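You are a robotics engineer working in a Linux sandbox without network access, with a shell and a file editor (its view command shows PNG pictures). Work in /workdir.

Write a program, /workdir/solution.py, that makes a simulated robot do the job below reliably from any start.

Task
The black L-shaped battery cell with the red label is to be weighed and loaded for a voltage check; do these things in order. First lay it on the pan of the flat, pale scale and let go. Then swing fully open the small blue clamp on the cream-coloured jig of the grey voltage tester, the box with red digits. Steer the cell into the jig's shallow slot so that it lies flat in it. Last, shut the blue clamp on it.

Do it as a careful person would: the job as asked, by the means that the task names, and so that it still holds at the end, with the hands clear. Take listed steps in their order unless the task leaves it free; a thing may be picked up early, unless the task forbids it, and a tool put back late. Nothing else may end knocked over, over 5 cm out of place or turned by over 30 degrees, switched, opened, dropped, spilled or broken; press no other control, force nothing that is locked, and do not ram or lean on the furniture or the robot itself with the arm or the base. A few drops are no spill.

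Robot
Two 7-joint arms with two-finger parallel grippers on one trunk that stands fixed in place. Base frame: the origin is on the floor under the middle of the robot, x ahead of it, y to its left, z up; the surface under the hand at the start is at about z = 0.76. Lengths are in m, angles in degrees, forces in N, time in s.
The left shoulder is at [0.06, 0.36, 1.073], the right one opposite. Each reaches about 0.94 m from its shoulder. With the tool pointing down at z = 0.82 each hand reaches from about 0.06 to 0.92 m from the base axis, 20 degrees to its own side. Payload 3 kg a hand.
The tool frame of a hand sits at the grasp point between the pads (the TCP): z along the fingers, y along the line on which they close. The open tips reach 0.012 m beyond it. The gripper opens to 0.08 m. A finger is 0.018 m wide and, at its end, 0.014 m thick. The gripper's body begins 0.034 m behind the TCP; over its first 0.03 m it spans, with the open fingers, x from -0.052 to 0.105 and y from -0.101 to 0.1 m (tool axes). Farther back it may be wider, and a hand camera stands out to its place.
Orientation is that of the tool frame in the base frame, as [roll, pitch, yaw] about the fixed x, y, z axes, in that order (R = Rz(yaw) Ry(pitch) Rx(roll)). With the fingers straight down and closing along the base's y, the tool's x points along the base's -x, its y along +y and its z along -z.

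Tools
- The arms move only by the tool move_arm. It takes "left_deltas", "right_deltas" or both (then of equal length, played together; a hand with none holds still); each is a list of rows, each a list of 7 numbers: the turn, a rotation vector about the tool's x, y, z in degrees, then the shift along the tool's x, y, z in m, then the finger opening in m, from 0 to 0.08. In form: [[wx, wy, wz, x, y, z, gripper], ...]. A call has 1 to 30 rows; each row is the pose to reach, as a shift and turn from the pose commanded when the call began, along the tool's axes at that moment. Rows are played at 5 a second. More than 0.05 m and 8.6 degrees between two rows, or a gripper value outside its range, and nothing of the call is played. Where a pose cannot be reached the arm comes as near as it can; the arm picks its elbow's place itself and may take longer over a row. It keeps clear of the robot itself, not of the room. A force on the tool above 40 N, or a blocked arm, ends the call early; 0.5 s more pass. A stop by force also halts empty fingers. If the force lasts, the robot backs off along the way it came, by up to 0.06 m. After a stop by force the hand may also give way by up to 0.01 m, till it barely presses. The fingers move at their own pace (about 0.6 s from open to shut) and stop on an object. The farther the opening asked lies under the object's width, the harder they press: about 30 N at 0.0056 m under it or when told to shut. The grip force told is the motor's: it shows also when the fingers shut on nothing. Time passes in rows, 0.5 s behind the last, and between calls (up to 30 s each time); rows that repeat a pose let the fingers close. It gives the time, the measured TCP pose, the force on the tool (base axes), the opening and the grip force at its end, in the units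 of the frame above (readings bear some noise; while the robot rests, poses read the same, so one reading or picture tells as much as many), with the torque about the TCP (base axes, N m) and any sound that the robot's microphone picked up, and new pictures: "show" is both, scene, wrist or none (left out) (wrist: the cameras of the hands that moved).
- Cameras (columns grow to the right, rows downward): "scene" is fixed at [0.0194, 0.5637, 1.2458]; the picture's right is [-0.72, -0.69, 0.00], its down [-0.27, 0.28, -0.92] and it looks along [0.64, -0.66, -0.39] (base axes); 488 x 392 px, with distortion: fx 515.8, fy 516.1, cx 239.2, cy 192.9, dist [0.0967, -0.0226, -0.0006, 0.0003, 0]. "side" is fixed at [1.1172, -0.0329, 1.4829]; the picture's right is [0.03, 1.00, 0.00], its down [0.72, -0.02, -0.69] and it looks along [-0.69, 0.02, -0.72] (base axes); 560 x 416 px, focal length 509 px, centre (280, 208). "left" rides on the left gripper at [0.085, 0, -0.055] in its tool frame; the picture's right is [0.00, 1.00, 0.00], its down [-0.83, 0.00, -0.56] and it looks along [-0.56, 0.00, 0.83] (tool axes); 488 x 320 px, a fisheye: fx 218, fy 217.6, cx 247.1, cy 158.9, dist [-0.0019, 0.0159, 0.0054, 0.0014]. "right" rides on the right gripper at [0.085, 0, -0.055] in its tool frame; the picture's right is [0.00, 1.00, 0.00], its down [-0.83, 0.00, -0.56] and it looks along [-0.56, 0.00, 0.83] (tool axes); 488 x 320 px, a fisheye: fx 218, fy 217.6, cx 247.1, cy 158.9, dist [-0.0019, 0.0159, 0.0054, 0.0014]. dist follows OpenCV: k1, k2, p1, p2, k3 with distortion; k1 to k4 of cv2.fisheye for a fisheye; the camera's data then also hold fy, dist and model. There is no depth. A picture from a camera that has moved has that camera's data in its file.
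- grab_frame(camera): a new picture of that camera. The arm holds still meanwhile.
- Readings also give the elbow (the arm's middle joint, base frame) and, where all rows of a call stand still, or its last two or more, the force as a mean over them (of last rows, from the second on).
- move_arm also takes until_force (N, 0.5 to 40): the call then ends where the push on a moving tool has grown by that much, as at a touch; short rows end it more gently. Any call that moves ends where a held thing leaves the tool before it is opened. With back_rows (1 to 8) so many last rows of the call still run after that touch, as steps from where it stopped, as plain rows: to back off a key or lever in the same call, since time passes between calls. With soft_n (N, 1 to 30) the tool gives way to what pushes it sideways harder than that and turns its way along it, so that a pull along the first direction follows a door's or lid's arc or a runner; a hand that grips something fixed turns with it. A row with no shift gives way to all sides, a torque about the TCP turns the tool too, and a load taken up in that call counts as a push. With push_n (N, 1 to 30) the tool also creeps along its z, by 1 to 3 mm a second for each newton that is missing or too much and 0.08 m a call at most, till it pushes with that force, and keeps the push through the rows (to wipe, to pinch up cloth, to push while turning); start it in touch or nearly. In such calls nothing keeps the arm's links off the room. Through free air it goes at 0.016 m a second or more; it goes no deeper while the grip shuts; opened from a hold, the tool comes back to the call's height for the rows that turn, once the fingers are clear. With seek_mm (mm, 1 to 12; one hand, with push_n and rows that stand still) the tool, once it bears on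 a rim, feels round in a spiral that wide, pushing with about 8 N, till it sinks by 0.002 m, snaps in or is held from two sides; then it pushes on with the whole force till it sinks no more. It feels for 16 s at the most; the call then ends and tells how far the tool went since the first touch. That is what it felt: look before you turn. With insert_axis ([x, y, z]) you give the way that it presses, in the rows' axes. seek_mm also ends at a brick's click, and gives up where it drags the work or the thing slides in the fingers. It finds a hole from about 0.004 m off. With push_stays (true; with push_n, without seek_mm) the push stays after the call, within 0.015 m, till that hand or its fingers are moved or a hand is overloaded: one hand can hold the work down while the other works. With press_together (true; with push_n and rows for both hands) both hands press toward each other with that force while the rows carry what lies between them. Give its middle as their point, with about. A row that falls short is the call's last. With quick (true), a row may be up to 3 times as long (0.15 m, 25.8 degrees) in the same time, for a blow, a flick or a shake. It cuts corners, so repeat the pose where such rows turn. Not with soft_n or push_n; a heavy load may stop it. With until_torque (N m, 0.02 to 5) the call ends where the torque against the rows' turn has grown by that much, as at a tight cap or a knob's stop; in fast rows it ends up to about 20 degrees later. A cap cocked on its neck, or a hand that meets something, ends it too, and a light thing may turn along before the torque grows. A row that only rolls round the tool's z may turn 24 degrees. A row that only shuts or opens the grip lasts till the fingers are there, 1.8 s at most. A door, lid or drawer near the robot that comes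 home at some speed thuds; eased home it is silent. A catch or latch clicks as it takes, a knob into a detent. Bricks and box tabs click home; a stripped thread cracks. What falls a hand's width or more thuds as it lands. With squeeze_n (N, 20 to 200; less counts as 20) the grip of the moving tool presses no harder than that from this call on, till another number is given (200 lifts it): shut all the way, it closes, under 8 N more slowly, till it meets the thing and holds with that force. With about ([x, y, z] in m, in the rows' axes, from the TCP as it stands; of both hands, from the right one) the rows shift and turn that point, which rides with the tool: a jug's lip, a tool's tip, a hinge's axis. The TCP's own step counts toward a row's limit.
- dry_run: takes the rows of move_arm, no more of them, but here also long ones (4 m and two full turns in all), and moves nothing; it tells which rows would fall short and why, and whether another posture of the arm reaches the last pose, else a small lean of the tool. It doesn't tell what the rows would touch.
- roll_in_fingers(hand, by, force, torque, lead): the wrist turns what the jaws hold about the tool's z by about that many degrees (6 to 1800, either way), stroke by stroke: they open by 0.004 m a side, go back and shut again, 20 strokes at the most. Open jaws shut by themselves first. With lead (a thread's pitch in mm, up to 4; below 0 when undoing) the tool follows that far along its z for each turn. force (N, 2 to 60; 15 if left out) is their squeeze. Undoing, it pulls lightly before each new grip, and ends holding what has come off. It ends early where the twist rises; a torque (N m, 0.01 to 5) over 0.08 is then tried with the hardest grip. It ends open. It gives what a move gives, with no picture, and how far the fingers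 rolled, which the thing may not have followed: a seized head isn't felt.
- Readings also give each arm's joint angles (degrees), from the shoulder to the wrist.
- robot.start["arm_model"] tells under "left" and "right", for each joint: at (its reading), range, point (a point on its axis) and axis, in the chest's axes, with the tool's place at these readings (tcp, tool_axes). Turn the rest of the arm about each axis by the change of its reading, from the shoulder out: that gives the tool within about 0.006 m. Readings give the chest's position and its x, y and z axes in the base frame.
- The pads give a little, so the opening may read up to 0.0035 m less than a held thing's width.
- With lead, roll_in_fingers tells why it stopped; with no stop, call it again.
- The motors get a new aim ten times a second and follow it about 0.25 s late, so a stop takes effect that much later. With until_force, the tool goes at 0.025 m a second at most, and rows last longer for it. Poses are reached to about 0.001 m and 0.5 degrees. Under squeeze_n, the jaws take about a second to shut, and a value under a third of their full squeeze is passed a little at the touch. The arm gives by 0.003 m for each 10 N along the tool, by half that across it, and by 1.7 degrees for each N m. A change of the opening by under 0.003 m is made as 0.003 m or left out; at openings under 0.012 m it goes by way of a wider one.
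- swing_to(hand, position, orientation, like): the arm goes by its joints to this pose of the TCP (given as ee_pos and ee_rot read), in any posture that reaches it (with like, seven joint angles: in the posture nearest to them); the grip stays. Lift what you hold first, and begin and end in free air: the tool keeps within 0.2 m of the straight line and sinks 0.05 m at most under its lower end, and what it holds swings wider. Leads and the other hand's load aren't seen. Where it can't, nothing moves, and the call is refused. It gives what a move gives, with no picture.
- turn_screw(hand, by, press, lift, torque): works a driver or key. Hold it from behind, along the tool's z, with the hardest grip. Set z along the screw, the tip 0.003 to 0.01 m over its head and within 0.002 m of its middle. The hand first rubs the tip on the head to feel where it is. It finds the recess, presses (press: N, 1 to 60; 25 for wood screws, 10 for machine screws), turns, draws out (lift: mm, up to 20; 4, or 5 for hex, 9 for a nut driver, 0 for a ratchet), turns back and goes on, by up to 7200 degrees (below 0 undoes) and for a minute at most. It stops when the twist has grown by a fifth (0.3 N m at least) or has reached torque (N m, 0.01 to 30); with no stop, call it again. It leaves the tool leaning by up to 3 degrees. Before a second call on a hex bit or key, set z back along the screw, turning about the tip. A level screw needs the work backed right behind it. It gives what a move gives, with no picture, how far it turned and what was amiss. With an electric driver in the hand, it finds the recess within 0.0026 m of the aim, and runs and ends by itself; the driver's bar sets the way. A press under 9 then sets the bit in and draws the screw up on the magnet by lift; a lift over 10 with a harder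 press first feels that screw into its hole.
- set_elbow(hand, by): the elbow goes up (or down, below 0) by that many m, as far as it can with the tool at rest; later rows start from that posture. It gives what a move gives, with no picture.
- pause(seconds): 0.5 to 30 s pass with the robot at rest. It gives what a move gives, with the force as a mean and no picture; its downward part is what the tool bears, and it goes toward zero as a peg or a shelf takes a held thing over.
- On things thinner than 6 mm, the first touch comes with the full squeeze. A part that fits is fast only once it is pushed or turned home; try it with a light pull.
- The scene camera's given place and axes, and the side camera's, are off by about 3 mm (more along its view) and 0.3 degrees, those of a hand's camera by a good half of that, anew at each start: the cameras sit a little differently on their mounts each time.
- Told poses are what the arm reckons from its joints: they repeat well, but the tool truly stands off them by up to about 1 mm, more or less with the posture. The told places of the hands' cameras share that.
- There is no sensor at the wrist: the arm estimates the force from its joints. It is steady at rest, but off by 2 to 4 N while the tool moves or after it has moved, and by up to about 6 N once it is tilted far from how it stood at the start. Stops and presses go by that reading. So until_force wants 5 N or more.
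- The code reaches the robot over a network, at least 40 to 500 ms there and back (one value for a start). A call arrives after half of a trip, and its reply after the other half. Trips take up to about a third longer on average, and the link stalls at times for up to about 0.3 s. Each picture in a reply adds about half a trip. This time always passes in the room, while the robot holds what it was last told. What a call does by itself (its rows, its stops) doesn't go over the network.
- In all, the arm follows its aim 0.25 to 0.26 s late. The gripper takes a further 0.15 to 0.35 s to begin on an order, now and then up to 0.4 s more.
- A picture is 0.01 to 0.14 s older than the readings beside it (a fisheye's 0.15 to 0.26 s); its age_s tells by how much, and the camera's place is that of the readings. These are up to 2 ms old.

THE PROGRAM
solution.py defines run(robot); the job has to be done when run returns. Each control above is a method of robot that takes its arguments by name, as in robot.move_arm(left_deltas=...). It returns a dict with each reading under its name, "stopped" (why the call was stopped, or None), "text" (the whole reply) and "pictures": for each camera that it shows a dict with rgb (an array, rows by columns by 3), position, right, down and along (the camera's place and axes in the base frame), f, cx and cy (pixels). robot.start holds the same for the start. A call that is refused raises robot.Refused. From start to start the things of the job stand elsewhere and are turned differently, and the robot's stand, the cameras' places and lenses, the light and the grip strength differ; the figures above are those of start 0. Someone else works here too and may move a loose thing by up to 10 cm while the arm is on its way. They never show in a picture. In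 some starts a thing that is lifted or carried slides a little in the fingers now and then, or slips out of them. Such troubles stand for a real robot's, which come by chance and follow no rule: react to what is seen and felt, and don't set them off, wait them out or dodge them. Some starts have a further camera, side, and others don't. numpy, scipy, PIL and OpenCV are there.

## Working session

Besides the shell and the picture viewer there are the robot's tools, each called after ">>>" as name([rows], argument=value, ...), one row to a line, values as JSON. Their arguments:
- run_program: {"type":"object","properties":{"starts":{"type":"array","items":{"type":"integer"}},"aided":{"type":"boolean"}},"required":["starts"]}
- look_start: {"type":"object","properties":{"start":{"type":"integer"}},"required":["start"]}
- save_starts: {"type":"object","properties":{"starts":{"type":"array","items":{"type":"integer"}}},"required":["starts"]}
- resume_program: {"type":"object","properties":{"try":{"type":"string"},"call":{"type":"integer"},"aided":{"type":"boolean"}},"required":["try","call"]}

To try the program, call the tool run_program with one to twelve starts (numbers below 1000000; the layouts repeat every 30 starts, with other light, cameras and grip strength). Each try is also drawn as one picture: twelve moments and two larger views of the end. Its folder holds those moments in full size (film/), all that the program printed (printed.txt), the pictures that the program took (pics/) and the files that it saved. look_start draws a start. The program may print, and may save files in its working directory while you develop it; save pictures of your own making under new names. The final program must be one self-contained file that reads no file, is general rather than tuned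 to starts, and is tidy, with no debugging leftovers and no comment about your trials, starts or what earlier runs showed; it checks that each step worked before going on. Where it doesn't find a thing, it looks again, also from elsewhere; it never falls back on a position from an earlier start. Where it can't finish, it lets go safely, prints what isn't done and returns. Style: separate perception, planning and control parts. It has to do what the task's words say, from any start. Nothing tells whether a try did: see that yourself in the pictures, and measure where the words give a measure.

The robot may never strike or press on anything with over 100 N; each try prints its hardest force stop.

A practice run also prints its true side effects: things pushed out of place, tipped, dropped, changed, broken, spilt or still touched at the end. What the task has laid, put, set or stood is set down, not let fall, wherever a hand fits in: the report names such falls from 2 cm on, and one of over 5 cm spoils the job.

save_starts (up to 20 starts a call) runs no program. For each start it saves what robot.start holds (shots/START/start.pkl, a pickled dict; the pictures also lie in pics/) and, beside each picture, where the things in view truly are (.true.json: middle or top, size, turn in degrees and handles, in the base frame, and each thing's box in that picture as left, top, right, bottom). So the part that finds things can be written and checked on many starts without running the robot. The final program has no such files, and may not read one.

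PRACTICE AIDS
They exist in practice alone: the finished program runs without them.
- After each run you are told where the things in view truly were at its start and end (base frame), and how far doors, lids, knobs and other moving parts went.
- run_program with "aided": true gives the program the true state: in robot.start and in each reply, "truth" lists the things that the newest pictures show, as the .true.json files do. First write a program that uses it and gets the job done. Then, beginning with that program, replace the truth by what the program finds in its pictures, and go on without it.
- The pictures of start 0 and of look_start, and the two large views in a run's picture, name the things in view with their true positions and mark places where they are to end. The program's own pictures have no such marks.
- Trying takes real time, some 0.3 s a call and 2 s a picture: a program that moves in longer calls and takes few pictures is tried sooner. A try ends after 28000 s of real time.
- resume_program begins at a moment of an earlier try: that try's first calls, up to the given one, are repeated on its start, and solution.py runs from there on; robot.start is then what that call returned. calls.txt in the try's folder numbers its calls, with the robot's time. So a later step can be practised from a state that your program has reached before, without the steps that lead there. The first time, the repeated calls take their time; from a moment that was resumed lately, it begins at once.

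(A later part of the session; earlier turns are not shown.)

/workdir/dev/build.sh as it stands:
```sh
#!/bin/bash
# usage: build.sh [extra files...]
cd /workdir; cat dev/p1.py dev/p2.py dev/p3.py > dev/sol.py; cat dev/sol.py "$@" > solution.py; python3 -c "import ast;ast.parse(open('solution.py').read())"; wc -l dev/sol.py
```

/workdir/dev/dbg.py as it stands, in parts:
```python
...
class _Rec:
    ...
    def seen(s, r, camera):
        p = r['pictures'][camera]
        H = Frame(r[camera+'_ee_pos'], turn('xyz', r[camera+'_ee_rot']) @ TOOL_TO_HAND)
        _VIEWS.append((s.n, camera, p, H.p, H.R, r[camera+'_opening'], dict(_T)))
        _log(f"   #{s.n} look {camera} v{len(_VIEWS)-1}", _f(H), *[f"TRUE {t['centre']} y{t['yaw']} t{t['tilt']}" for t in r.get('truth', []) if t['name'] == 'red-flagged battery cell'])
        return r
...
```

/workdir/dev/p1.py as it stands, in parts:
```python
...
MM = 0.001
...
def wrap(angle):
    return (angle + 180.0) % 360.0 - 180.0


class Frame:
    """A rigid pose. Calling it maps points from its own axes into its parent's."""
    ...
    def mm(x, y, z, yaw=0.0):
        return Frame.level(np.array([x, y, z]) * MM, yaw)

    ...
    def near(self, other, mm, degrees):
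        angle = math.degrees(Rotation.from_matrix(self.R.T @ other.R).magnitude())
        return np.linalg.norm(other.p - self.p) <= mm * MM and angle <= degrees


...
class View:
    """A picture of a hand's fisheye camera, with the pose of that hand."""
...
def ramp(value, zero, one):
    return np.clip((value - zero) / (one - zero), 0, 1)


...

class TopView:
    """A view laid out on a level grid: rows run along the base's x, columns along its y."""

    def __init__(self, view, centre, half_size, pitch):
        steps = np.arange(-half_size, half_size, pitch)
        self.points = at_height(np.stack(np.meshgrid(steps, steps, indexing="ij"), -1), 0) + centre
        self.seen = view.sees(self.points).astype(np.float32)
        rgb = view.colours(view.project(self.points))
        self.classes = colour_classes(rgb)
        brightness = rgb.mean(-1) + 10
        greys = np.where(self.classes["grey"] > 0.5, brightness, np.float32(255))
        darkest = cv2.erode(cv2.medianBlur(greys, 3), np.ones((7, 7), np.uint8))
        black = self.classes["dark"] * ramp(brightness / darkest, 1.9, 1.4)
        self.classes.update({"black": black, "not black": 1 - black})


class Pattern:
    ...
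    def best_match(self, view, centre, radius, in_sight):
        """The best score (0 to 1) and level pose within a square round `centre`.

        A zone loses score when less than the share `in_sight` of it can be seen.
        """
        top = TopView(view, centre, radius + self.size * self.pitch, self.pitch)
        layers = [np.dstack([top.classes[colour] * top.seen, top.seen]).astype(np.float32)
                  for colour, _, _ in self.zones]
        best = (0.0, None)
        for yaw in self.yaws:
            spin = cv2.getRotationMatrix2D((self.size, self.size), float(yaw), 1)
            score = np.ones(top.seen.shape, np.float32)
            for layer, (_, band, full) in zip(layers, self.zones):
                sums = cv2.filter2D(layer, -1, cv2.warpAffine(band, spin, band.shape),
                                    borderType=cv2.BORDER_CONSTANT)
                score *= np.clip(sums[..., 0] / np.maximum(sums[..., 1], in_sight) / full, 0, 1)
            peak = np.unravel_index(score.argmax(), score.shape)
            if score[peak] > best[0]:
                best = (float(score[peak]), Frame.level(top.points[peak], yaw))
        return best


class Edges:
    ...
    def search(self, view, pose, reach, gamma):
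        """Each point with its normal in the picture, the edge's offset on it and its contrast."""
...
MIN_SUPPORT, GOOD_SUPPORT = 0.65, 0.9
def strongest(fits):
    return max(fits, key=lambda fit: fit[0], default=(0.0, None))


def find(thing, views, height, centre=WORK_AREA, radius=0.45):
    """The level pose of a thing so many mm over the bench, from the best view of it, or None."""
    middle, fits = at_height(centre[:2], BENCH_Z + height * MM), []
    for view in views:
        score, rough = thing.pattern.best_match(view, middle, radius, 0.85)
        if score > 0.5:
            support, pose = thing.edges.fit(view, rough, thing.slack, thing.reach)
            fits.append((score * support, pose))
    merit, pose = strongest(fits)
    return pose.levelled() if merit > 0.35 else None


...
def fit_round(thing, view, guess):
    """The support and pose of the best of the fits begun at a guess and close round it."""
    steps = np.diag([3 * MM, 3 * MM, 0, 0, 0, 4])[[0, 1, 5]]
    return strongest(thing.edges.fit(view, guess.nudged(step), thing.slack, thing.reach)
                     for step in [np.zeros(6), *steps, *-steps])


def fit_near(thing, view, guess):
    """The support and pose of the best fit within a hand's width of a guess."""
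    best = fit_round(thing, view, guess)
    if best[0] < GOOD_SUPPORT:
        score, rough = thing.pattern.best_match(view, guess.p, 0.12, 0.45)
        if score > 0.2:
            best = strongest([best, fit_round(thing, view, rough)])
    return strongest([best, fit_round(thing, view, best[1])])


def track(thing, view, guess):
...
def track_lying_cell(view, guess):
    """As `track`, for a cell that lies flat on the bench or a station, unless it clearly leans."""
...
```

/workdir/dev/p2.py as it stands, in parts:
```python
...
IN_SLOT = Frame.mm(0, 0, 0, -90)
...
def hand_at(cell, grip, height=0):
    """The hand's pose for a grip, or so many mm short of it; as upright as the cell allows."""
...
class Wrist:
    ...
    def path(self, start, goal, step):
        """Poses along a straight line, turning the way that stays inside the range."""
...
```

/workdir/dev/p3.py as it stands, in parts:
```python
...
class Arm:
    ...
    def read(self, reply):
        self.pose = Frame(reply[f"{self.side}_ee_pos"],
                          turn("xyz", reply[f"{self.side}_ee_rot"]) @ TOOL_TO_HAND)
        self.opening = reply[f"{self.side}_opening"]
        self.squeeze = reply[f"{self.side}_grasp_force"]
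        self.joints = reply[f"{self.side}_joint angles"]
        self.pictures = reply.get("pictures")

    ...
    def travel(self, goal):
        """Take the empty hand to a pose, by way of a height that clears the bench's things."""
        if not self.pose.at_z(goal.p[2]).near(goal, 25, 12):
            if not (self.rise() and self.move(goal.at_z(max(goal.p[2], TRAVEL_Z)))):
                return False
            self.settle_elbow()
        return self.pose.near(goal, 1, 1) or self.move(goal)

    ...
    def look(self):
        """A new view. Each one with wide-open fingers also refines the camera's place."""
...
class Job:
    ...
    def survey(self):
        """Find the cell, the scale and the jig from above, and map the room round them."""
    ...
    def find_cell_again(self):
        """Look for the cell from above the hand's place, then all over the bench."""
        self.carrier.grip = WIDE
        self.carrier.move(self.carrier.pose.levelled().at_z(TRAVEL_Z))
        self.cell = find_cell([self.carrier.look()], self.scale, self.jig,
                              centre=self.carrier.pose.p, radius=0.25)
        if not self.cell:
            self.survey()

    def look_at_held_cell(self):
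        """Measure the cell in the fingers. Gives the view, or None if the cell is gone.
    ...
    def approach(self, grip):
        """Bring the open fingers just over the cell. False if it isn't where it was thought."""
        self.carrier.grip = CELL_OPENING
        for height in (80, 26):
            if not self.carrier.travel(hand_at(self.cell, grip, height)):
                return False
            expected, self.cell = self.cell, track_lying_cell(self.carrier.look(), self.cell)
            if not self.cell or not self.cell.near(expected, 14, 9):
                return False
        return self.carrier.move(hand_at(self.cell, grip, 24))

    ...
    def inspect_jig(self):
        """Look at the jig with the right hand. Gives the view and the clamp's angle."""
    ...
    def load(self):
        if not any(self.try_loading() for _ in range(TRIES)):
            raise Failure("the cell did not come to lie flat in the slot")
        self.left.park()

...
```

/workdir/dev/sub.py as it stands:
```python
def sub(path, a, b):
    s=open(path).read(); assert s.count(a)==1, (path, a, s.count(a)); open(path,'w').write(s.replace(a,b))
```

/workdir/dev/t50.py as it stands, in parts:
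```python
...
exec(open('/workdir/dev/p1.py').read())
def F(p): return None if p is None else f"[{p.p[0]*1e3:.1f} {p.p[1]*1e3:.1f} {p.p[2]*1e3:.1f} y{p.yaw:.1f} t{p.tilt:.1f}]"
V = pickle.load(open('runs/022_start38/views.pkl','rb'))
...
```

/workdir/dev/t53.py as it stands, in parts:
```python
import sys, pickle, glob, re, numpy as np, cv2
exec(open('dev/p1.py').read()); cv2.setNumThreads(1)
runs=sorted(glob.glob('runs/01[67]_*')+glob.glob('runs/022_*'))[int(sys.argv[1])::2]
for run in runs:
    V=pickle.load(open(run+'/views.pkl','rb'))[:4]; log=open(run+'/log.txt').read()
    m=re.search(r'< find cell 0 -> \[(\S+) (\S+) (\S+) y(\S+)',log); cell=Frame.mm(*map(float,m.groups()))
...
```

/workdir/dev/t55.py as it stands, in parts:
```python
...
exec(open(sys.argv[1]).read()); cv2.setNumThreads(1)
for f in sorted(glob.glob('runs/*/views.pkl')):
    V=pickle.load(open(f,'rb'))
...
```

```bash
cd /workdir; python3 - <<'EOF'
import sys; sys.path.insert(0,'dev')
from sub import sub
sub('dev/p1.py','''class TopView:
    """A view laid out on a level grid: rows run along the base's x, columns along its y."""
''','''def blackness(rgb, classes):
    """As "dark", but without greys that are lighter than one close by: pale things in shadow."""
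    brightness = rgb.mean(-1) + 10
    greys = np.where(classes["grey"] > 0.5, brightness, np.float32(255))
    darkest = cv2.erode(cv2.medianBlur(greys, 3), np.ones((7, 7), np.uint8))
    return classes["dark"] * ramp(brightness / darkest, 1.9, 1.4)


class TopView:
    """A view laid out on a level grid: rows run along the base's x, columns along its y."""
''')
sub('dev/p1.py','''        brightness = rgb.mean(-1) + 10
        greys = np.where(self.classes["grey"] > 0.5, brightness, np.float32(255))
        darkest = cv2.erode(cv2.medianBlur(greys, 3), np.ones((7, 7), np.uint8))
        black = self.classes["dark"] * ramp(brightness / darkest, 1.9, 1.4)
''','''        black = blackness(rgb, self.classes)
''')
sub('dev/p1.py','''        best = (0.0, None)
        for yaw in self.yaws:
            spin = cv2.getRotationMatrix2D((self.size, self.size), float(yaw), 1)
            score = np.ones(top.seen.shape, np.float32)
''','''        square = (abs(top.points - centre) <= radius).all(-1)
        best = (0.0, None)
        for yaw in self.yaws:
            spin = cv2.getRotationMatrix2D((self.size, self.size), float(yaw), 1)
            score = square.astype(np.float32)
''')
sub('dev/p1.py','if score > 0.5:\n','if score > 0.65:\n')
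sub('dev/p1.py','merit > 0.35','merit > 0.33')
sub('dev/p1.py','''"""The support and pose of the best fit within a hand's width of a guess."""''','''"""The support and pose of the best fit within a few centimetres of a guess."""''')
sub('dev/p1.py','guess.p, 0.12, 0.45','guess.p, 0.035, 0.45')
sub('dev/p3.py','''            if not self.carrier.travel(hand_at(self.cell, grip, height)):
                return False
            expected, self.cell = self.cell, track_lying_cell(self.carrier.look(), self.cell)
            if not self.cell or not self.cell.near(expected, 14, 9):
                return False
''','''            expected, self.cell = self.cell, None
            if self.carrier.travel(hand_at(expected, grip, height)):
                self.cell = track_lying_cell(self.carrier.look(), expected)
            if not (self.cell and self.cell.near(expected, 14, 9)):
                return False
''')
sub('dev/p3.py','''            if not self.cell:
                self.survey()
                _, angle = self.inspect_jig()
''','''            if not (self.cell and self.cell.near(self.jig @ IN_SLOT, 5, 4)):
                self.survey()
                _, angle = self.inspect_jig()
''')
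EOF
cat > dev/t56.py <<'EOF'
import sys, pickle, glob, re, numpy as np, cv2
exec(open('dev/p1.py').read()); cv2.setNumThreads(1)
def F(p): return None if p is None else f"[{p.p[0]*1e3:.1f} {p.p[1]*1e3:.1f} {p.p[2]*1e3:.1f} y{p.yaw:.1f} t{p.tilt:.1f}]"
def P(s):
    a=s.replace('y','').replace('t','').split(); return Frame.mm(*map(float,a[:4])), float(a[4])
n=0
for run in sorted(glob.glob('runs/01[5678]_*')+glob.glob('runs/02[12]_*'))[int(sys.argv[1])::2]:
    V=pickle.load(open(run+'/views.pkl','rb')); L=open(run+'/log.txt').read().split('\n')
    errs={'left':[], 'right':[]}; cur=None
    for l in L:
        m=re.search(r'look (\w+) v(\d+)',l)
        if m: cam,cur=m.group(1),int(m.group(2))
        m=re.search(r'< measure_mount -> \[(.*)\]',l)
        if m: errs[cam].append(np.array(m.group(1).split(),float)*MM)
        m=re.search(r'< track_lying_cell \[(.*?)\] -> (None|\[(.*?)\])',l)
        if m:
            g,gt=P(m.group(1)); old=m.group(3) and P(m.group(3))
            if gt>1: continue
            _,c,p,hp,hR,op,T=V[cur]; v=View(p,Frame(hp,hR),op,np.median(errs[c] or [(0,0,0)],0))
            r=track_lying_cell(v,g); n+=1
            same = (r is None and not old) or (r is not None and old and np.linalg.norm(r.p-old[0].p)<0.0015 and abs(wrap(r.yaw-old[0].yaw))<1.5)
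            moved = old and np.linalg.norm(g.p-old[0].p)>0.04
            if not same and not (moved and r is None): print(run[5:],cur,'guess',F(g),'old',m.group(2),'new',F(r),flush=True)
print(n,'checked')
EOF
(python3 dev/t56.py 0 > /tmp/a.txt & python3 dev/t56.py 1 > /tmp/b.txt; wait); cat /tmp/a.txt /tmp/b.txt
```

```text
150 checked
022_start38 12 guess [716.6 176.1 777.9 y-90.2 t0.0] old [857.1 56.0 770.6 y-68.8 t11.4] new [748.5 195.5 777.9 y89.7 t0.0]
175 checked
```

```bash
cd /workdir; python3 - <<'EOF'
import sys; sys.path.insert(0,'dev')
from sub import sub
sub('dev/p1.py','''"""The support and pose of the best fit within a few centimetres of a guess."""''','''"""The support and pose of the best fit near a guess; a hand's width off, only a good one."""''')
sub('dev/p1.py','''guess.p, 0.035, 0.45)
        if score > 0.2:
            best = strongest([best, fit_round(thing, view, rough)])
''','''guess.p, 0.12, 0.45)
        if score > 0.2:
            support, pose = fit_round(thing, view, rough)
            if support > GOOD_SUPPORT or pose.near(guess, 30, 45):
                best = strongest([best, (support, pose)])
''')
EOF
(python3 dev/t56.py 0 > /tmp/a.txt & python3 dev/t56.py 1 > /tmp/b.txt; wait); cat /tmp/a.txt /tmp/b.txt; dev/build.sh dev/dbg.py
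```

```text
150 checked
022_start38 12 guess [716.6 176.1 777.9 y-90.2 t0.0] old [857.1 56.0 770.6 y-68.8 t11.4] new [773.7 180.2 778.1 y-89.5 t0.0]
175 checked
1176 dev/sol.py
```

>>> run_program(starts=[38,45,46,47,49,50,51,52,54,55,56,57])

```text
start 38: the program ran to its end; ended at 231 s after 108 calls; force stops 0; side effects: none; picture: runs/023_start38/film.png
truly, at the start (base frame, m): red-flagged battery cell middle [0.416, -0.191, 0.762], turned -80.0 degrees; small steel-top scale pan top [0.718, 0.175, 0.778], turned -90.0 degrees; blue tester clamp middle [0.698, -0.211, 0.796], turned to -0.0 degrees (shut 0.0, open 62.0); tester jig top [0.65, -0.18, 0.778], turned -90.0 degrees; gauge zero key middle [0.619, 0.0, 0.921], slid to -0.0 (shut 0.0, open 0.002); orange gauge lifter middle [0.638, 0.025, 0.828], slid to -0.0 (shut 0.0, open 0.02); small steel-top scale tare button middle [0.614, 0.12, 0.779], slid to -0.0 (shut 0.0, open 0.002); small steel-top scale middle [0.7, 0.175, 0.769], turned -90.0 degrees; thickness gauge middle [0.675, 0.0, 0.855], turned -90.0 degrees; cell tabs middle [0.458, -0.215, 0.762], turned to -0.0 degrees (shut 0.0, open 20.0); battery cell middle [0.524, -0.573, 0.862], turned -89.0 degrees; battery cell middle [0.425, -0.575, 0.862], turned -88.0 degrees; cell tabs middle [0.463, -0.605, 0.863], turned to 17.4 degrees (shut 0.0, open 20.0); cell tabs middle [0.562, -0.603, 0.863], turned to 17.4 degrees (shut 0.0, open 20.0); cell tabs middle [0.364, -0.607, 0.863], turned to 17.4 degrees (shut 0.0, open 20.0); battery cell middle [0.327, -0.577, 0.862], turned -88.0 degrees
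truly, at the end (base frame, m): red-flagged battery cell middle [0.649, -0.179, 0.78], turned -90.0 degrees; small steel-top scale pan top [0.718, 0.175, 0.778], turned -90.0 degrees; blue tester clamp middle [0.698, -0.211, 0.796], turned to 0.8 degrees (shut 0.0, open 62.0); tester jig top [0.65, -0.18, 0.778], turned -90.0 degrees; cell tabs middle [0.364, -0.607, 0.863], turned to 17.4 degrees (shut 0.0, open 20.0); battery cell middle [0.327, -0.577, 0.862], turned -88.0 degrees; battery cell middle [0.425, -0.575, 0.862], turned -88.0 degrees; cell tray middle [0.426, -0.637, 0.861], turned -89.0 degrees; battery cell middle [0.33, -0.701, 0.862], turned -89.0 degrees; cell tray middle [0.426, -0.637, 0.852], turned -89.0 degrees; cell tabs middle [0.463, -0.605, 0.863], turned to 17.4 degrees (shut 0.0, open 20.0); cell tabs middle [0.368, -0.731, 0.863], turned to 12.7 degrees (shut 0.0, open 20.0); cell tray middle [0.426, -0.637, 0.842], turned -89.0 degrees; cell tray middle [0.426, -0.637, 0.833], turned -89.0 degrees; cell tray middle [0.426, -0.637, 0.823], turned -89.0 degrees; battery cell middle [0.524, -0.573, 0.862], turned -89.0 degrees
truly, parts that move: blue tester clamp turns from 0 (shut) to 62 (open) degrees: -0 at the start, -0 to 62 on the way, 0.8 at the end; gauge zero key slides from 0 (shut) to 2 (open) mm: -0 at the start, -0 to -0 on the way, -0 at the end; orange gauge lifter slides from 0 (shut) to 20 (open) mm: -0 at the start, -0 to -0 on the way, -0 at the end; small steel-top scale tare button slides from 0 (shut) to 2 (open) mm: -0 at the start, -0 to -0 on the way, -0 at the end; cell tabs turns from 0 (shut) to 20 (open) degrees: -0 at the start, -0 to -0 on the way, -0 at the end; cell tabs turns from 0 (shut) to 20 (open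) degrees: 17.4 at the start, 17.4 to 17.4 on the way, 17.4 at the end; cell tabs turns from 0 (shut) to 20 (open) degrees: 17.4 at the start, 17.4 to 17.4 on the way, 17.4 at the end; cell tabs turns from 0 (shut) to 20 (open) degrees: 17.4 at the start, 17.4 to 17.4 on the way, 17.4 at the end
Done: find the cell, the scale and the jig
Done: lay the cell on the scale
Done: open the clamp
Done: lay the cell in the slot
Done: shut the clamp on the cell

start 45: the program ran to its end; ended at 246 s after 108 calls; force stops 0; side effects: none; picture: runs/023_start45/film.png
truly, at the start (base frame, m): red-flagged battery cell middle [0.379, -0.021, 0.762], turned 170.0 degrees; small steel-top scale pan top [0.718, 0.225, 0.778], turned -90.0 degrees; blue tester clamp middle [0.698, -0.161, 0.796], turned to -0.0 degrees (shut 0.0, open 62.0); tester jig top [0.65, -0.13, 0.778], turned -90.0 degrees; gauge zero key middle [0.619, 0.05, 0.921], slid to -0.0 (shut 0.0, open 0.002); orange gauge lifter middle [0.638, 0.075, 0.828], slid to -0.0 (shut 0.0, open 0.02); small steel-top scale tare button middle [0.614, 0.17, 0.779], slid to -0.0 (shut 0.0, open 0.002); battery cell middle [0.524, -0.523, 0.862], turned -89.0 degrees; cell tabs middle [0.562, -0.553, 0.863], turned to 17.4 degrees (shut 0.0, open 20.0); thickness gauge middle [0.675, 0.05, 0.855], turned -90.0 degrees; battery cell middle [0.425, -0.525, 0.862], turned -88.0 degrees; cell tabs middle [0.463, -0.555, 0.863], turned to 17.4 degrees (shut 0.0, open 20.0); small steel-top scale middle [0.7, 0.225, 0.769], turned -90.0 degrees; cell tray middle [0.426, -0.587, 0.861], turned -89.0 degrees; cell tray middle [0.426, -0.587, 0.852], turned -89.0 degrees; cell tabs middle [0.364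, -0.557, 0.863], turned to 17.4 degrees (shut 0.0, open 20.0)
truly, at the end (base frame, m): red-flagged battery cell middle [0.65, -0.13, 0.78], turned -89.0 degrees; small steel-top scale pan top [0.718, 0.225, 0.778], turned -90.0 degrees; blue tester clamp middle [0.698, -0.161, 0.796], turned to 0.8 degrees (shut 0.0, open 62.0); tester jig top [0.65, -0.13, 0.778], turned -90.0 degrees; battery cell middle [0.33, -0.651, 0.862], turned -89.0 degrees; cell tabs middle [0.364, -0.557, 0.863], turned to 17.4 degrees (shut 0.0, open 20.0); cell tabs middle [0.368, -0.681, 0.863], turned to 12.7 degrees (shut 0.0, open 20.0); cell tray middle [0.426, -0.587, 0.861], turned -89.0 degrees; battery cell middle [0.327, -0.527, 0.862], turned -88.0 degrees; cell tray middle [0.426, -0.587, 0.852], turned -89.0 degrees; battery cell middle [0.425, -0.525, 0.862], turned -88.0 degrees; cell tabs middle [0.463, -0.555, 0.863], turned to 17.4 degrees (shut 0.0, open 20.0); cell tray middle [0.426, -0.587, 0.842], turned -89.0 degrees; cell tray middle [0.426, -0.587, 0.833], turned -89.0 degrees; cell tray middle [0.426, -0.587, 0.823], turned -89.0 degrees; battery cell middle [0.527, -0.647, 0.862], turned -89.0 degrees
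truly, parts that move: blue tester clamp turns from 0 (shut) to 62 (open) degrees: -0 at the start, -0 to 62 on the way, 0.8 at the end; gauge zero key slides from 0 (shut) to 2 (open) mm: -0 at the start, -0 to -0 on the way, -0 at the end; orange gauge lifter slides from 0 (shut) to 20 (open) mm: -0 at the start, -0 to -0 on the way, -0 at the end; small steel-top scale tare button slides from 0 (shut) to 2 (open) mm: -0 at the start, -0 to -0 on the way, -0 at the end; cell tabs turns from 0 (shut) to 20 (open) degrees: 17.4 at the start, 17.4 to 17.4 on the way, 17.4 at the end; cell tabs turns from 0 (shut) to 20 (open) degrees: 17.4 at the start, 17.4 to 17.4 on the way, 17.4 at the end; cell tabs turns from 0 (shut) to 20 (open) degrees: 17.4 at the start, 17.4 to 17.4 on the way, 17.4 at the end; cell tabs turns from 0 (shut) to 20 (open) degrees: -0 at the start, -0 to -0 on the way, -0 at the end
Done: find the cell, the scale and the jig
Done: lay the cell on the scale
Done: open the clamp
Done: lay the cell in the slot
Done: shut the clamp on the cell

start 46: the program ran to its end; ended at 260 s after 116 calls; force stops 0; side effects: none; picture: runs/023_start46/film.png
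truly, at the start (base frame, m): red-flagged battery cell middle [0.484, -0.168, 0.762], turned 129.0 degrees; small steel-top scale pan top [0.718, 0.225, 0.778], turned -90.0 degrees; blue tester clamp middle [0.698, -0.161, 0.796], turned to -0.0 degrees (shut 0.0, open 62.0); tester jig top [0.65, -0.13, 0.778], turned -90.0 degrees; gauge zero key middle [0.619, 0.05, 0.921], slid to -0.0 (shut 0.0, open 0.002); orange gauge lifter middle [0.638, 0.075, 0.828], slid to -0.0 (shut 0.0, open 0.02); small steel-top scale tare button middle [0.614, 0.17, 0.779], slid to -0.0 (shut 0.0, open 0.002); thickness gauge middle [0.675, 0.05, 0.855], turned -90.0 degrees; cell tabs middle [0.436, -0.168, 0.762], turned to -0.0 degrees (shut 0.0, open 20.0); battery cell middle [0.524, -0.523, 0.862], turned -89.0 degrees; battery cell middle [0.425, -0.525, 0.862], turned -88.0 degrees; small steel-top scale middle [0.7, 0.225, 0.769], turned -90.0 degrees; cell tabs middle [0.463, -0.555, 0.863], turned to 17.4 degrees (shut 0.0, open 20.0); cell tabs middle [0.562, -0.553, 0.863], turned to 17.4 degrees (shut 0.0, open 20.0); battery cell middle [0.327, -0.527, 0.862], turned -88.0 degrees; cell tabs middle [0.364, -0.557, 0.863], turned to 17.4 degrees (shut 0.0, open 20.0)
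truly, at the end (base frame, m): red-flagged battery cell middle [0.65, -0.13, 0.78], turned -90.0 degrees; small steel-top scale pan top [0.718, 0.225, 0.778], turned -90.0 degrees; blue tester clamp middle [0.698, -0.161, 0.796], turned to 0.8 degrees (shut 0.0, open 62.0); tester jig top [0.65, -0.13, 0.778], turned -90.0 degrees; battery cell middle [0.33, -0.651, 0.862], turned -89.0 degrees; cell tabs middle [0.364, -0.557, 0.863], turned to 17.4 degrees (shut 0.0, open 20.0); cell tabs middle [0.368, -0.681, 0.863], turned to 12.7 degrees (shut 0.0, open 20.0); cell tray middle [0.426, -0.587, 0.861], turned -89.0 degrees; battery cell middle [0.327, -0.527, 0.862], turned -88.0 degrees; cell tray middle [0.426, -0.587, 0.852], turned -89.0 degrees; battery cell middle [0.425, -0.525, 0.862], turned -88.0 degrees; cell tabs middle [0.463, -0.555, 0.863], turned to 17.4 degrees (shut 0.0, open 20.0); cell tray middle [0.426, -0.587, 0.842], turned -89.0 degrees; cell tray middle [0.426, -0.587, 0.833], turned -89.0 degrees; cell tray middle [0.426, -0.587, 0.823], turned -89.0 degrees; battery cell middle [0.527, -0.647, 0.862], turned -89.0 degrees
truly, parts that move: blue tester clamp turns from 0 (shut) to 62 (open) degrees: -0 at the start, -0 to 62 on the way, 0.8 at the end; gauge zero key slides from 0 (shut) to 2 (open) mm: -0 at the start, -0 to -0 on the way, -0 at the end; orange gauge lifter slides from 0 (shut) to 20 (open) mm: -0 at the start, -0 to -0 on the way, -0 at the end; small steel-top scale tare button slides from 0 (shut) to 2 (open) mm: -0 at the start, -0 to -0 on the way, -0 at the end; cell tabs turns from 0 (shut) to 20 (open) degrees: -0 at the start, -0 to -0 on the way, -0 at the end; cell tabs turns from 0 (shut) to 20 (open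) degrees: 17.4 at the start, 17.4 to 17.4 on the way, 17.4 at the end; cell tabs turns from 0 (shut) to 20 (open) degrees: 17.4 at the start, 17.4 to 17.4 on the way, 17.4 at the end; cell tabs turns from 0 (shut) to 20 (open) degrees: 17.4 at the start, 17.4 to 17.4 on the way, 17.4 at the end
Done: find the cell, the scale and the jig
Done: lay the cell on the scale
Done: open the clamp
Done: lay the cell in the slot
Done: shut the clamp on the cell

start 47: the program ran to its end; ended at 277 s after 131 calls; force stops 0; side effects: none; picture: runs/023_start47/film.png
truly, at the start (base frame, m): red-flagged battery cell middle [0.445, -0.021, 0.762], turned 99.0 degrees; small steel-top scale pan top [0.718, 0.225, 0.778], turned -90.0 degrees; blue tester clamp middle [0.698, -0.161, 0.796], turned to -0.0 degrees (shut 0.0, open 62.0); tester jig top [0.65, -0.13, 0.778], turned -90.0 degrees; gauge zero key middle [0.619, 0.05, 0.921], slid to -0.0 (shut 0.0, open 0.002); orange gauge lifter middle [0.638, 0.075, 0.828], slid to -0.0 (shut 0.0, open 0.02); thickness gauge middle [0.675, 0.05, 0.855], turned -90.0 degrees; small steel-top scale tare button middle [0.614, 0.17, 0.779], slid to -0.0 (shut 0.0, open 0.002); battery cell middle [0.524, -0.523, 0.862], turned -89.0 degrees; small steel-top scale middle [0.7, 0.225, 0.769], turned -90.0 degrees; cell tabs middle [0.562, -0.553, 0.863], turned to 17.4 degrees (shut 0.0, open 20.0); cell tabs middle [0.463, -0.555, 0.863], turned to 17.4 degrees (shut 0.0, open 20.0); battery cell middle [0.425, -0.525, 0.862], turned -88.0 degrees; cell tabs middle [0.403, 0.003, 0.762], turned to -0.0 degrees (shut 0.0, open 20.0); tester power switch middle [0.737, -0.078, 0.801], turned to 22.0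 degrees (shut -22.0, open 22.0); cell tray middle [0.426, -0.587, 0.861], turned -89.0 degrees
truly, at the end (base frame, m): red-flagged battery cell middle [0.651, -0.13, 0.78], turned -90.0 degrees; small steel-top scale pan top [0.718, 0.225, 0.778], turned -90.0 degrees; blue tester clamp middle [0.698, -0.161, 0.796], turned to 0.8 degrees (shut 0.0, open 62.0); tester jig top [0.65, -0.13, 0.778], turned -90.0 degrees; battery cell middle [0.33, -0.651, 0.862], turned -89.0 degrees; cell tabs middle [0.364, -0.557, 0.863], turned to 17.4 degrees (shut 0.0, open 20.0); cell tabs middle [0.368, -0.681, 0.863], turned to 12.7 degrees (shut 0.0, open 20.0); cell tray middle [0.426, -0.587, 0.861], turned -89.0 degrees; battery cell middle [0.327, -0.527, 0.862], turned -88.0 degrees; cell tray middle [0.426, -0.587, 0.852], turned -89.0 degrees; battery cell middle [0.425, -0.525, 0.862], turned -88.0 degrees; cell tabs middle [0.463, -0.555, 0.863], turned to 17.4 degrees (shut 0.0, open 20.0); cell tray middle [0.426, -0.587, 0.842], turned -89.0 degrees; cell tray middle [0.426, -0.587, 0.833], turned -89.0 degrees; cell tray middle [0.426, -0.587, 0.823], turned -89.0 degrees; battery cell middle [0.527, -0.647, 0.862], turned -89.0 degrees
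truly, parts that move: blue tester clamp turns from 0 (shut) to 62 (open) degrees: -0 at the start, -0 to 62 on the way, 0.8 at the end; gauge zero key slides from 0 (shut) to 2 (open) mm: -0 at the start, -0 to -0 on the way, -0 at the end; orange gauge lifter slides from 0 (shut) to 20 (open) mm: -0 at the start, -0 to -0 on the way, -0 at the end; small steel-top scale tare button slides from 0 (shut) to 2 (open) mm: -0 at the start, -0 to -0 on the way, -0 at the end; cell tabs turns from 0 (shut) to 20 (open) degrees: 17.4 at the start, 17.4 to 17.4 on the way, 17.4 at the end; cell tabs turns from 0 (shut) to 20 (open) degrees: 17.4 at the start, 17.4 to 17.4 on the way, 17.4 at the end; cell tabs turns from 0 (shut) to 20 (open) degrees: -0 at the start, -0 to -0 on the way, -0 at the end; tester power switch turns from -22 (shut) to 22 (open) degrees: 22 at the start, 22 to 22 on the way, 22 at the end
Done: find the cell, the scale and the jig
Done: lay the cell on the scale
Done: open the clamp
Done: lay the cell in the slot
Done: shut the clamp on the cell

start 49: the program ran to its end; ended at 328 s after 140 calls; force stops 0; side effects: none; picture: runs/023_start49/film.png
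truly, at the start (base frame, m): red-flagged battery cell middle [0.426, -0.109, 0.762], turned -101.0 degrees; small steel-top scale pan top [0.668, 0.175, 0.778], turned -90.0 degrees; blue tester clamp middle [0.648, -0.211, 0.796], turned to -0.0 degrees (shut 0.0, open 62.0); tester jig top [0.6, -0.18, 0.778], turned -90.0 degrees; gauge zero key middle [0.569, 0.0, 0.921], slid to -0.0 (shut 0.0, open 0.002); orange gauge lifter middle [0.588, 0.025, 0.828], slid to -0.0 (shut 0.0, open 0.02); small steel-top scale tare button middle [0.564, 0.12, 0.779], slid to -0.0 (shut 0.0, open 0.002); thickness gauge middle [0.625, 0.0, 0.855], turned -90.0 degrees; small steel-top scale middle [0.65, 0.175, 0.769], turned -90.0 degrees; cell tabs middle [0.457, -0.147, 0.762], turned to -0.0 degrees (shut 0.0, open 20.0); battery cell middle [0.474, -0.573, 0.862], turned -89.0 degrees; cell tabs middle [0.512, -0.603, 0.863], turned to 17.4 degrees (shut 0.0, open 20.0); tester power switch middle [0.687, -0.128, 0.801], turned to 22.0 degrees (shut -22.0, open 22.0); cell tabs middle [0.413, -0.605, 0.863], turned to 17.4 degrees (shut 0.0, open 20.0); red air valve middle [0.894, -0.23, 0.953], turned to 0.0 degrees (shut 0.0, open 90.0); battery cell middle [0.375, -0.575, 0.862], turned -88.0 degrees
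truly, at the end (base frame, m): red-flagged battery cell middle [0.6, -0.18, 0.78], turned -90.0 degrees; small steel-top scale pan top [0.668, 0.175, 0.778], turned -90.0 degrees; blue tester clamp middle [0.648, -0.211, 0.796], turned to 0.8 degrees (shut 0.0, open 62.0); tester jig top [0.6, -0.18, 0.778], turned -90.0 degrees; cell tray middle [0.376, -0.637, 0.861], turned -89.0 degrees; cell tabs middle [0.314, -0.607, 0.863], turned to 17.4 degrees (shut 0.0, open 20.0); battery cell middle [0.375, -0.575, 0.862], turned -88.0 degrees; cell tabs middle [0.413, -0.605, 0.863], turned to 17.4 degrees (shut 0.0, open 20.0); battery cell middle [0.276, -0.578, 0.862], turned -89.0 degrees; cell tabs middle [0.317, -0.731, 0.863], turned to 12.7 degrees (shut 0.0, open 20.0); battery cell middle [0.474, -0.573, 0.862], turned -89.0 degrees; battery cell middle [0.279, -0.701, 0.862], turned -89.0 degrees; battery cell middle [0.477, -0.697, 0.862], turned -89.0 degrees; cell tabs middle [0.512, -0.603, 0.863], turned to 17.4 degrees (shut 0.0, open 20.0); cell tabs middle [0.515, -0.727, 0.863], turned to 16.5 degrees (shut 0.0, open 20.0); cell tray middle [0.375, -0.637, 0.785], turned -89.0 degrees
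truly, parts that move: blue tester clamp turns from 0 (shut) to 62 (open) degrees: -0 at the start, -0 to 62 on the way, 0.8 at the end; gauge zero key slides from 0 (shut) to 2 (open) mm: -0 at the start, -0 to -0 on the way, -0 at the end; orange gauge lifter slides from 0 (shut) to 20 (open) mm: -0 at the start, -0 to -0 on the way, -0 at the end; small steel-top scale tare button slides from 0 (shut) to 2 (open) mm: -0 at the start, -0 to -0 on the way, -0 at the end; cell tabs turns from 0 (shut) to 20 (open) degrees: -0 at the start, -0 to -0 on the way, -0 at the end; cell tabs turns from 0 (shut) to 20 (open) degrees: 17.4 at the start, 17.4 to 17.4 on the way, 17.4 at the end; tester power switch turns from -22 (shut) to 22 (open) degrees: 22 at the start, 22 to 22 on the way, 22 at the end; cell tabs turns from 0 (shut) to 20 (open) degrees: 17.4 at the start, 17.4 to 17.4 on the way, 17.4 at the end
Done: find the cell, the scale and the jig
Done: lay the cell on the scale
Done: open the clamp
Done: lay the cell in the slot
Done: shut the clamp on the cell

start 50: the program ran to its end; ended at 297 s after 145 calls; force stops 0; side effects: none; picture: runs/023_start50/film.png
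truly, at the start (base frame, m): red-flagged battery cell middle [0.432, 0.176, 0.762], turned 52.0 degrees; small steel-top scale pan top [0.718, 0.275, 0.778], turned -90.0 degrees; blue tester clamp middle [0.698, -0.111, 0.796], turned to -0.0 degrees (shut 0.0, open 62.0); tester jig top [0.65, -0.08, 0.778], turned -90.0 degrees; gauge zero key middle [0.62, 0.1, 0.921], slid to -0.0 (shut 0.0, open 0.002); cell tabs middle [0.422, 0.223, 0.762], turned to -0.0 degrees (shut 0.0, open 20.0); small steel-top scale tare button middle [0.614, 0.22, 0.779], slid to -0.0 (shut 0.0, open 0.002); orange gauge lifter middle [0.638, 0.125, 0.828], slid to -0.0 (shut 0.0, open 0.02); small steel-top scale middle [0.7, 0.275, 0.769], turned -90.0 degrees; thickness gauge middle [0.675, 0.1, 0.855], turned -90.0 degrees; tester power switch middle [0.737, -0.028, 0.801], turned to 22.0 degrees (shut -22.0, open 22.0); battery cell middle [0.524, -0.473, 0.862], turned -89.0 degrees; red air valve middle [0.944, -0.13, 0.953], turned to 0.0 degrees (shut 0.0, open 90.0); cell tabs middle [0.562, -0.503, 0.863], turned to 17.4 degrees (shut 0.0, open 20.0); cell tabs middle [0.463, -0.505, 0.863], turned to 17.4 degrees (shut 0.0, open 20.0); battery cell middle [0.425, -0.475, 0.862], turned -88.0 degrees
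truly, at the end (base frame, m): red-flagged battery cell middle [0.65, -0.08, 0.78], turned -90.0 degrees; small steel-top scale pan top [0.718, 0.275, 0.778], turned -90.0 degrees; blue tester clamp middle [0.698, -0.111, 0.796], turned to 0.8 degrees (shut 0.0, open 62.0); tester jig top [0.65, -0.08, 0.778], turned -90.0 degrees; cell tabs middle [0.367, -0.631, 0.863], turned to 12.7 degrees (shut 0.0, open 20.0); battery cell middle [0.329, -0.601, 0.862], turned -89.0 degrees; cell tabs middle [0.364, -0.507, 0.863], turned to 17.4 degrees (shut 0.0, open 20.0); cell tray middle [0.426, -0.537, 0.861], turned -89.0 degrees; cell tray middle [0.426, -0.537, 0.852], turned -89.0 degrees; battery cell middle [0.326, -0.478, 0.862], turned -89.0 degrees; cell tray middle [0.426, -0.537, 0.842], turned -89.0 degrees; battery cell middle [0.425, -0.475, 0.862], turned -88.0 degrees; cell tabs middle [0.463, -0.505, 0.863], turned to 17.4 degrees (shut 0.0, open 20.0); battery cell middle [0.527, -0.597, 0.862], turned -89.0 degrees; battery cell middle [0.427, -0.803, 0.877], turned -91.0 degrees; battery cell middle [0.524, -0.473, 0.862], turned -89.0 degrees
truly, parts that move: blue tester clamp turns from 0 (shut) to 62 (open) degrees: -0 at the start, -0 to 62 on the way, 0.8 at the end; gauge zero key slides from 0 (shut) to 2 (open) mm: -0 at the start, -0 to -0 on the way, -0 at the end; cell tabs turns from 0 (shut) to 20 (open) degrees: -0 at the start, -0 to -0 on the way, -0 at the end; small steel-top scale tare button slides from 0 (shut) to 2 (open) mm: -0 at the start, -0 to -0 on the way, -0 at the end; orange gauge lifter slides from 0 (shut) to 20 (open) mm: -0 at the start, -0 to -0 on the way, -0 at the end; tester power switch turns from -22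 (shut) to 22 (open) degrees: 22 at the start, 22 to 22 on the way, 22 at the end; red air valve turns from 0 (shut) to 90 (open) degrees: 0 at the start, 0 to 0 on the way, 0 at the end; cell tabs turns from 0 (shut) to 20 (open) degrees: 17.4 at the start, 17.4 to 17.4 on the way, 17.4 at the end
Done: find the cell, the scale and the jig
Done: lay the cell on the scale
Done: open the clamp
Done: lay the cell in the slot
Done: shut the clamp on the cell

start 51: the program ran to its end; ended at 333 s after 167 calls; force stops 0; side effects: none; picture: runs/023_start51/film.png
truly, at the start (base frame, m): red-flagged battery cell middle [0.402, 0.091, 0.762], turned -69.0 degrees; small steel-top scale pan top [0.718, 0.225, 0.778], turned -90.0 degrees; blue tester clamp middle [0.698, -0.161, 0.796], turned to -0.0 degrees (shut 0.0, open 62.0); tester jig top [0.65, -0.13, 0.778], turned -90.0 degrees; gauge zero key middle [0.619, 0.05, 0.921], slid to -0.0 (shut 0.0, open 0.002); small steel-top scale tare button middle [0.614, 0.17, 0.779], slid to -0.0 (shut 0.0, open 0.002); orange gauge lifter middle [0.638, 0.075, 0.828], slid to -0.0 (shut 0.0, open 0.02); small steel-top scale middle [0.7, 0.225, 0.769], turned -90.0 degrees; thickness gauge middle [0.675, 0.05, 0.855], turned -90.0 degrees; cell tabs middle [0.448, 0.076, 0.762], turned to -0.0 degrees (shut 0.0, open 20.0); tester power switch middle [0.737, -0.078, 0.801], turned to 22.0 degrees (shut -22.0, open 22.0); battery cell middle [0.524, -0.523, 0.862], turned -89.0 degrees; battery cell middle [0.425, -0.525, 0.862], turned -88.0 degrees; cell tabs middle [0.562, -0.553, 0.863], turned to 17.4 degrees (shut 0.0, open 20.0); cell tabs middle [0.463, -0.555, 0.863], turned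 to 17.4 degrees (shut 0.0, open 20.0); cell tray middle [0.755, 0.475, 0.766], turned -90.0 degrees
truly, at the end (base frame, m): red-flagged battery cell middle [0.65, -0.13, 0.78], turned -90.0 degrees; small steel-top scale pan top [0.718, 0.225, 0.778], turned -90.0 degrees; blue tester clamp middle [0.698, -0.161, 0.796], turned to 0.8 degrees (shut 0.0, open 62.0); tester jig top [0.65, -0.13, 0.778], turned -90.0 degrees; battery cell middle [0.33, -0.651, 0.862], turned -89.0 degrees; cell tabs middle [0.364, -0.557, 0.863], turned to 17.4 degrees (shut 0.0, open 20.0); cell tabs middle [0.368, -0.681, 0.863], turned to 12.7 degrees (shut 0.0, open 20.0); cell tray middle [0.426, -0.587, 0.861], turned -89.0 degrees; battery cell middle [0.327, -0.527, 0.862], turned -88.0 degrees; cell tray middle [0.426, -0.587, 0.852], turned -89.0 degrees; battery cell middle [0.425, -0.525, 0.862], turned -88.0 degrees; cell tabs middle [0.463, -0.555, 0.863], turned to 17.4 degrees (shut 0.0, open 20.0); cell tray middle [0.426, -0.587, 0.842], turned -89.0 degrees; cell tray middle [0.426, -0.587, 0.833], turned -89.0 degrees; cell tray middle [0.426, -0.587, 0.823], turned -89.0 degrees; battery cell middle [0.527, -0.647, 0.862], turned -89.0 degrees
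truly, parts that move: blue tester clamp turns from 0 (shut) to 62 (open) degrees: -0 at the start, -0 to 62 on the way, 0.8 at the end; gauge zero key slides from 0 (shut) to 2 (open) mm: -0 at the start, -0 to -0 on the way, -0 at the end; small steel-top scale tare button slides from 0 (shut) to 2 (open) mm: -0 at the start, -0 to -0 on the way, -0 at the end; orange gauge lifter slides from 0 (shut) to 20 (open) mm: -0 at the start, -0 to -0 on the way, -0 at the end; cell tabs turns from 0 (shut) to 20 (open) degrees: -0 at the start, -0 to -0 on the way, -0 at the end; tester power switch turns from -22 (shut) to 22 (open) degrees: 22 at the start, 22 to 22 on the way, 22 at the end; cell tabs turns from 0 (shut) to 20 (open) degrees: 17.4 at the start, 17.4 to 17.4 on the way, 17.4 at the end; cell tabs turns from 0 (shut) to 20 (open) degrees: 17.4 at the start, 17.4 to 17.4 on the way, 17.4 at the end
Done: find the cell, the scale and the jig
Done: lay the cell on the scale
Done: open the clamp
Done: lay the cell in the slot
Done: shut the clamp on the cell

start 52: the program ran to its end; ended at 290 s after 135 calls; force stops 0; side effects: none; picture: runs/023_start52/film.png
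truly, at the start (base frame, m): red-flagged battery cell middle [0.381, 0.052, 0.762], turned -56.0 degrees; small steel-top scale pan top [0.718, 0.175, 0.778], turned -90.0 degrees; blue tester clamp middle [0.698, -0.211, 0.796], turned to -0.0 degrees (shut 0.0, open 62.0); tester jig top [0.65, -0.18, 0.778], turned -90.0 degrees; gauge zero key middle [0.619, 0.0, 0.921], slid to -0.0 (shut 0.0, open 0.002); orange gauge lifter middle [0.638, 0.025, 0.828], slid to -0.0 (shut 0.0, open 0.02); small steel-top scale tare button middle [0.614, 0.12, 0.779], slid to -0.0 (shut 0.0, open 0.002); thickness gauge middle [0.675, 0.0, 0.855], turned -90.0 degrees; small steel-top scale middle [0.7, 0.175, 0.769], turned -90.0 degrees; cell tabs middle [0.429, 0.047, 0.762], turned to -0.0 degrees (shut 0.0, open 20.0); battery cell middle [0.524, -0.573, 0.862], turned -89.0 degrees; battery cell middle [0.425, -0.575, 0.862], turned -88.0 degrees; cell tabs middle [0.562, -0.603, 0.863], turned to 17.4 degrees (shut 0.0, open 20.0); cell tabs middle [0.463, -0.605, 0.863], turned to 17.4 degrees (shut 0.0, open 20.0); tester power switch middle [0.737, -0.128, 0.801], turned to 22.0 degrees (shut -22.0, open 22.0); cell tabs middle [0.364, -0.607, 0.863], turned to 17.4 degrees (shut 0.0, open 20.0)
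truly, at the end (base frame, m): red-flagged battery cell middle [0.65, -0.18, 0.78], turned -90.0 degrees; small steel-top scale pan top [0.718, 0.175, 0.778], turned -90.0 degrees; blue tester clamp middle [0.698, -0.211, 0.796], turned to 0.8 degrees (shut 0.0, open 62.0); tester jig top [0.65, -0.18, 0.778], turned -90.0 degrees; cell tabs middle [0.364, -0.607, 0.863], turned to 17.4 degrees (shut 0.0, open 20.0); battery cell middle [0.326, -0.578, 0.862], turned -89.0 degrees; battery cell middle [0.425, -0.575, 0.862], turned -88.0 degrees; cell tray middle [0.426, -0.637, 0.861], turned -89.0 degrees; battery cell middle [0.329, -0.701, 0.862], turned -89.0 degrees; cell tray middle [0.426, -0.637, 0.852], turned -89.0 degrees; cell tabs middle [0.463, -0.605, 0.863], turned to 17.4 degrees (shut 0.0, open 20.0); cell tabs middle [0.367, -0.731, 0.863], turned to 12.7 degrees (shut 0.0, open 20.0); cell tray middle [0.426, -0.637, 0.842], turned -89.0 degrees; cell tray middle [0.426, -0.637, 0.833], turned -89.0 degrees; cell tray middle [0.426, -0.637, 0.823], turned -89.0 degrees; battery cell middle [0.524, -0.573, 0.862], turned -89.0 degrees
truly, parts that move: blue tester clamp turns from 0 (shut) to 62 (open) degrees: -0 at the start, -0 to 62 on the way, 0.8 at the end; gauge zero key slides from 0 (shut) to 2 (open) mm: -0 at the start, -0 to -0 on the way, -0 at the end; orange gauge lifter slides from 0 (shut) to 20 (open) mm: -0 at the start, -0 to -0 on the way, -0 at the end; small steel-top scale tare button slides from 0 (shut) to 2 (open) mm: -0 at the start, -0 to -0 on the way, -0 at the end; cell tabs turns from 0 (shut) to 20 (open) degrees: -0 at the start, -0 to -0 on the way, -0 at the end; cell tabs turns from 0 (shut) to 20 (open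) degrees: 17.4 at the start, 17.4 to 17.4 on the way, 17.4 at the end; cell tabs turns from 0 (shut) to 20 (open) degrees: 17.4 at the start, 17.4 to 17.4 on the way, 17.4 at the end; tester power switch turns from -22 (shut) to 22 (open) degrees: 22 at the start, 22 to 22 on the way, 22 at the end
Done: find the cell, the scale and the jig
Done: lay the cell on the scale
Done: open the clamp
Done: lay the cell in the slot
Done: shut the clamp on the cell

start 54: the program ran to its end; ended at 297 s after 158 calls; force stops 0; side effects: none; picture: runs/023_start54/film.png
truly, at the start (base frame, m): red-flagged battery cell middle [0.484, 0.151, 0.762], turned -139.0 degrees; small steel-top scale pan top [0.718, 0.175, 0.778], turned -90.0 degrees; blue tester clamp middle [0.698, -0.211, 0.796], turned to -0.0 degrees (shut 0.0, open 62.0); tester jig top [0.65, -0.18, 0.778], turned -90.0 degrees; gauge zero key middle [0.619, 0.0, 0.921], slid to -0.0 (shut 0.0, open 0.002); small steel-top scale tare button middle [0.614, 0.12, 0.779], slid to -0.0 (shut 0.0, open 0.002); orange gauge lifter middle [0.638, 0.025, 0.828], slid to -0.0 (shut 0.0, open 0.02); cell tabs middle [0.486, 0.103, 0.762], turned to -0.0 degrees (shut 0.0, open 20.0); small steel-top scale middle [0.7, 0.175, 0.769], turned -90.0 degrees; thickness gauge middle [0.675, 0.0, 0.855], turned -90.0 degrees; battery cell middle [0.524, -0.573, 0.862], turned -89.0 degrees; cell tabs middle [0.562, -0.603, 0.863], turned to 17.4 degrees (shut 0.0, open 20.0); battery cell middle [0.425, -0.575, 0.862], turned -88.0 degrees; cell tabs middle [0.463, -0.605, 0.863], turned to 17.4 degrees (shut 0.0, open 20.0); tester power switch middle [0.737, -0.128, 0.801], turned to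 22.0 degrees (shut -22.0, open 22.0); battery cell middle [0.666, -0.564, 0.767], turned -88.0 degrees
truly, at the end (base frame, m): red-flagged battery cell middle [0.65, -0.18, 0.78], turned -90.0 degrees; small steel-top scale pan top [0.718, 0.175, 0.778], turned -90.0 degrees; blue tester clamp middle [0.698, -0.211, 0.796], turned to 0.8 degrees (shut 0.0, open 62.0); tester jig top [0.65, -0.18, 0.778], turned -90.0 degrees; cell tabs middle [0.364, -0.607, 0.863], turned to 17.4 degrees (shut 0.0, open 20.0); battery cell middle [0.327, -0.577, 0.862], turned -88.0 degrees; battery cell middle [0.425, -0.575, 0.862], turned -88.0 degrees; cell tray middle [0.426, -0.637, 0.861], turned -89.0 degrees; battery cell middle [0.33, -0.701, 0.862], turned -89.0 degrees; cell tray middle [0.426, -0.637, 0.852], turned -89.0 degrees; cell tabs middle [0.463, -0.605, 0.863], turned to 17.4 degrees (shut 0.0, open 20.0); cell tabs middle [0.368, -0.731, 0.863], turned to 12.7 degrees (shut 0.0, open 20.0); cell tray middle [0.426, -0.637, 0.842], turned -89.0 degrees; cell tray middle [0.426, -0.637, 0.833], turned -89.0 degrees; cell tray middle [0.426, -0.637, 0.823], turned -89.0 degrees; battery cell middle [0.524, -0.573, 0.862], turned -89.0 degrees
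truly, parts that move: blue tester clamp turns from 0 (shut) to 62 (open) degrees: -0 at the start, -0 to 62 on the way, 0.8 at the end; gauge zero key slides from 0 (shut) to 2 (open) mm: -0 at the start, -0 to -0 on the way, -0 at the end; small steel-top scale tare button slides from 0 (shut) to 2 (open) mm: -0 at the start, -0 to -0 on the way, -0 at the end; orange gauge lifter slides from 0 (shut) to 20 (open) mm: -0 at the start, -0 to -0 on the way, -0 at the end; cell tabs turns from 0 (shut) to 20 (open) degrees: -0 at the start, -0 to -0 on the way, -0 at the end; cell tabs turns from 0 (shut) to 20 (open) degrees: 17.4 at the start, 17.4 to 17.4 on the way, 17.4 at the end; cell tabs turns from 0 (shut) to 20 (open) degrees: 17.4 at the start, 17.4 to 17.4 on the way, 17.4 at the end; tester power switch turns from -22 (shut) to 22 (open) degrees: 22 at the start, 22 to 22 on the way, 22 at the end
Done: find the cell, the scale and the jig
Done: lay the cell on the scale
Done: open the clamp
Done: lay the cell in the slot
Done: shut the clamp on the cell

start 55: the program ran to its end; ended at 299 s after 151 calls; force stops 0; side effects: none; picture: runs/023_start55/film.png
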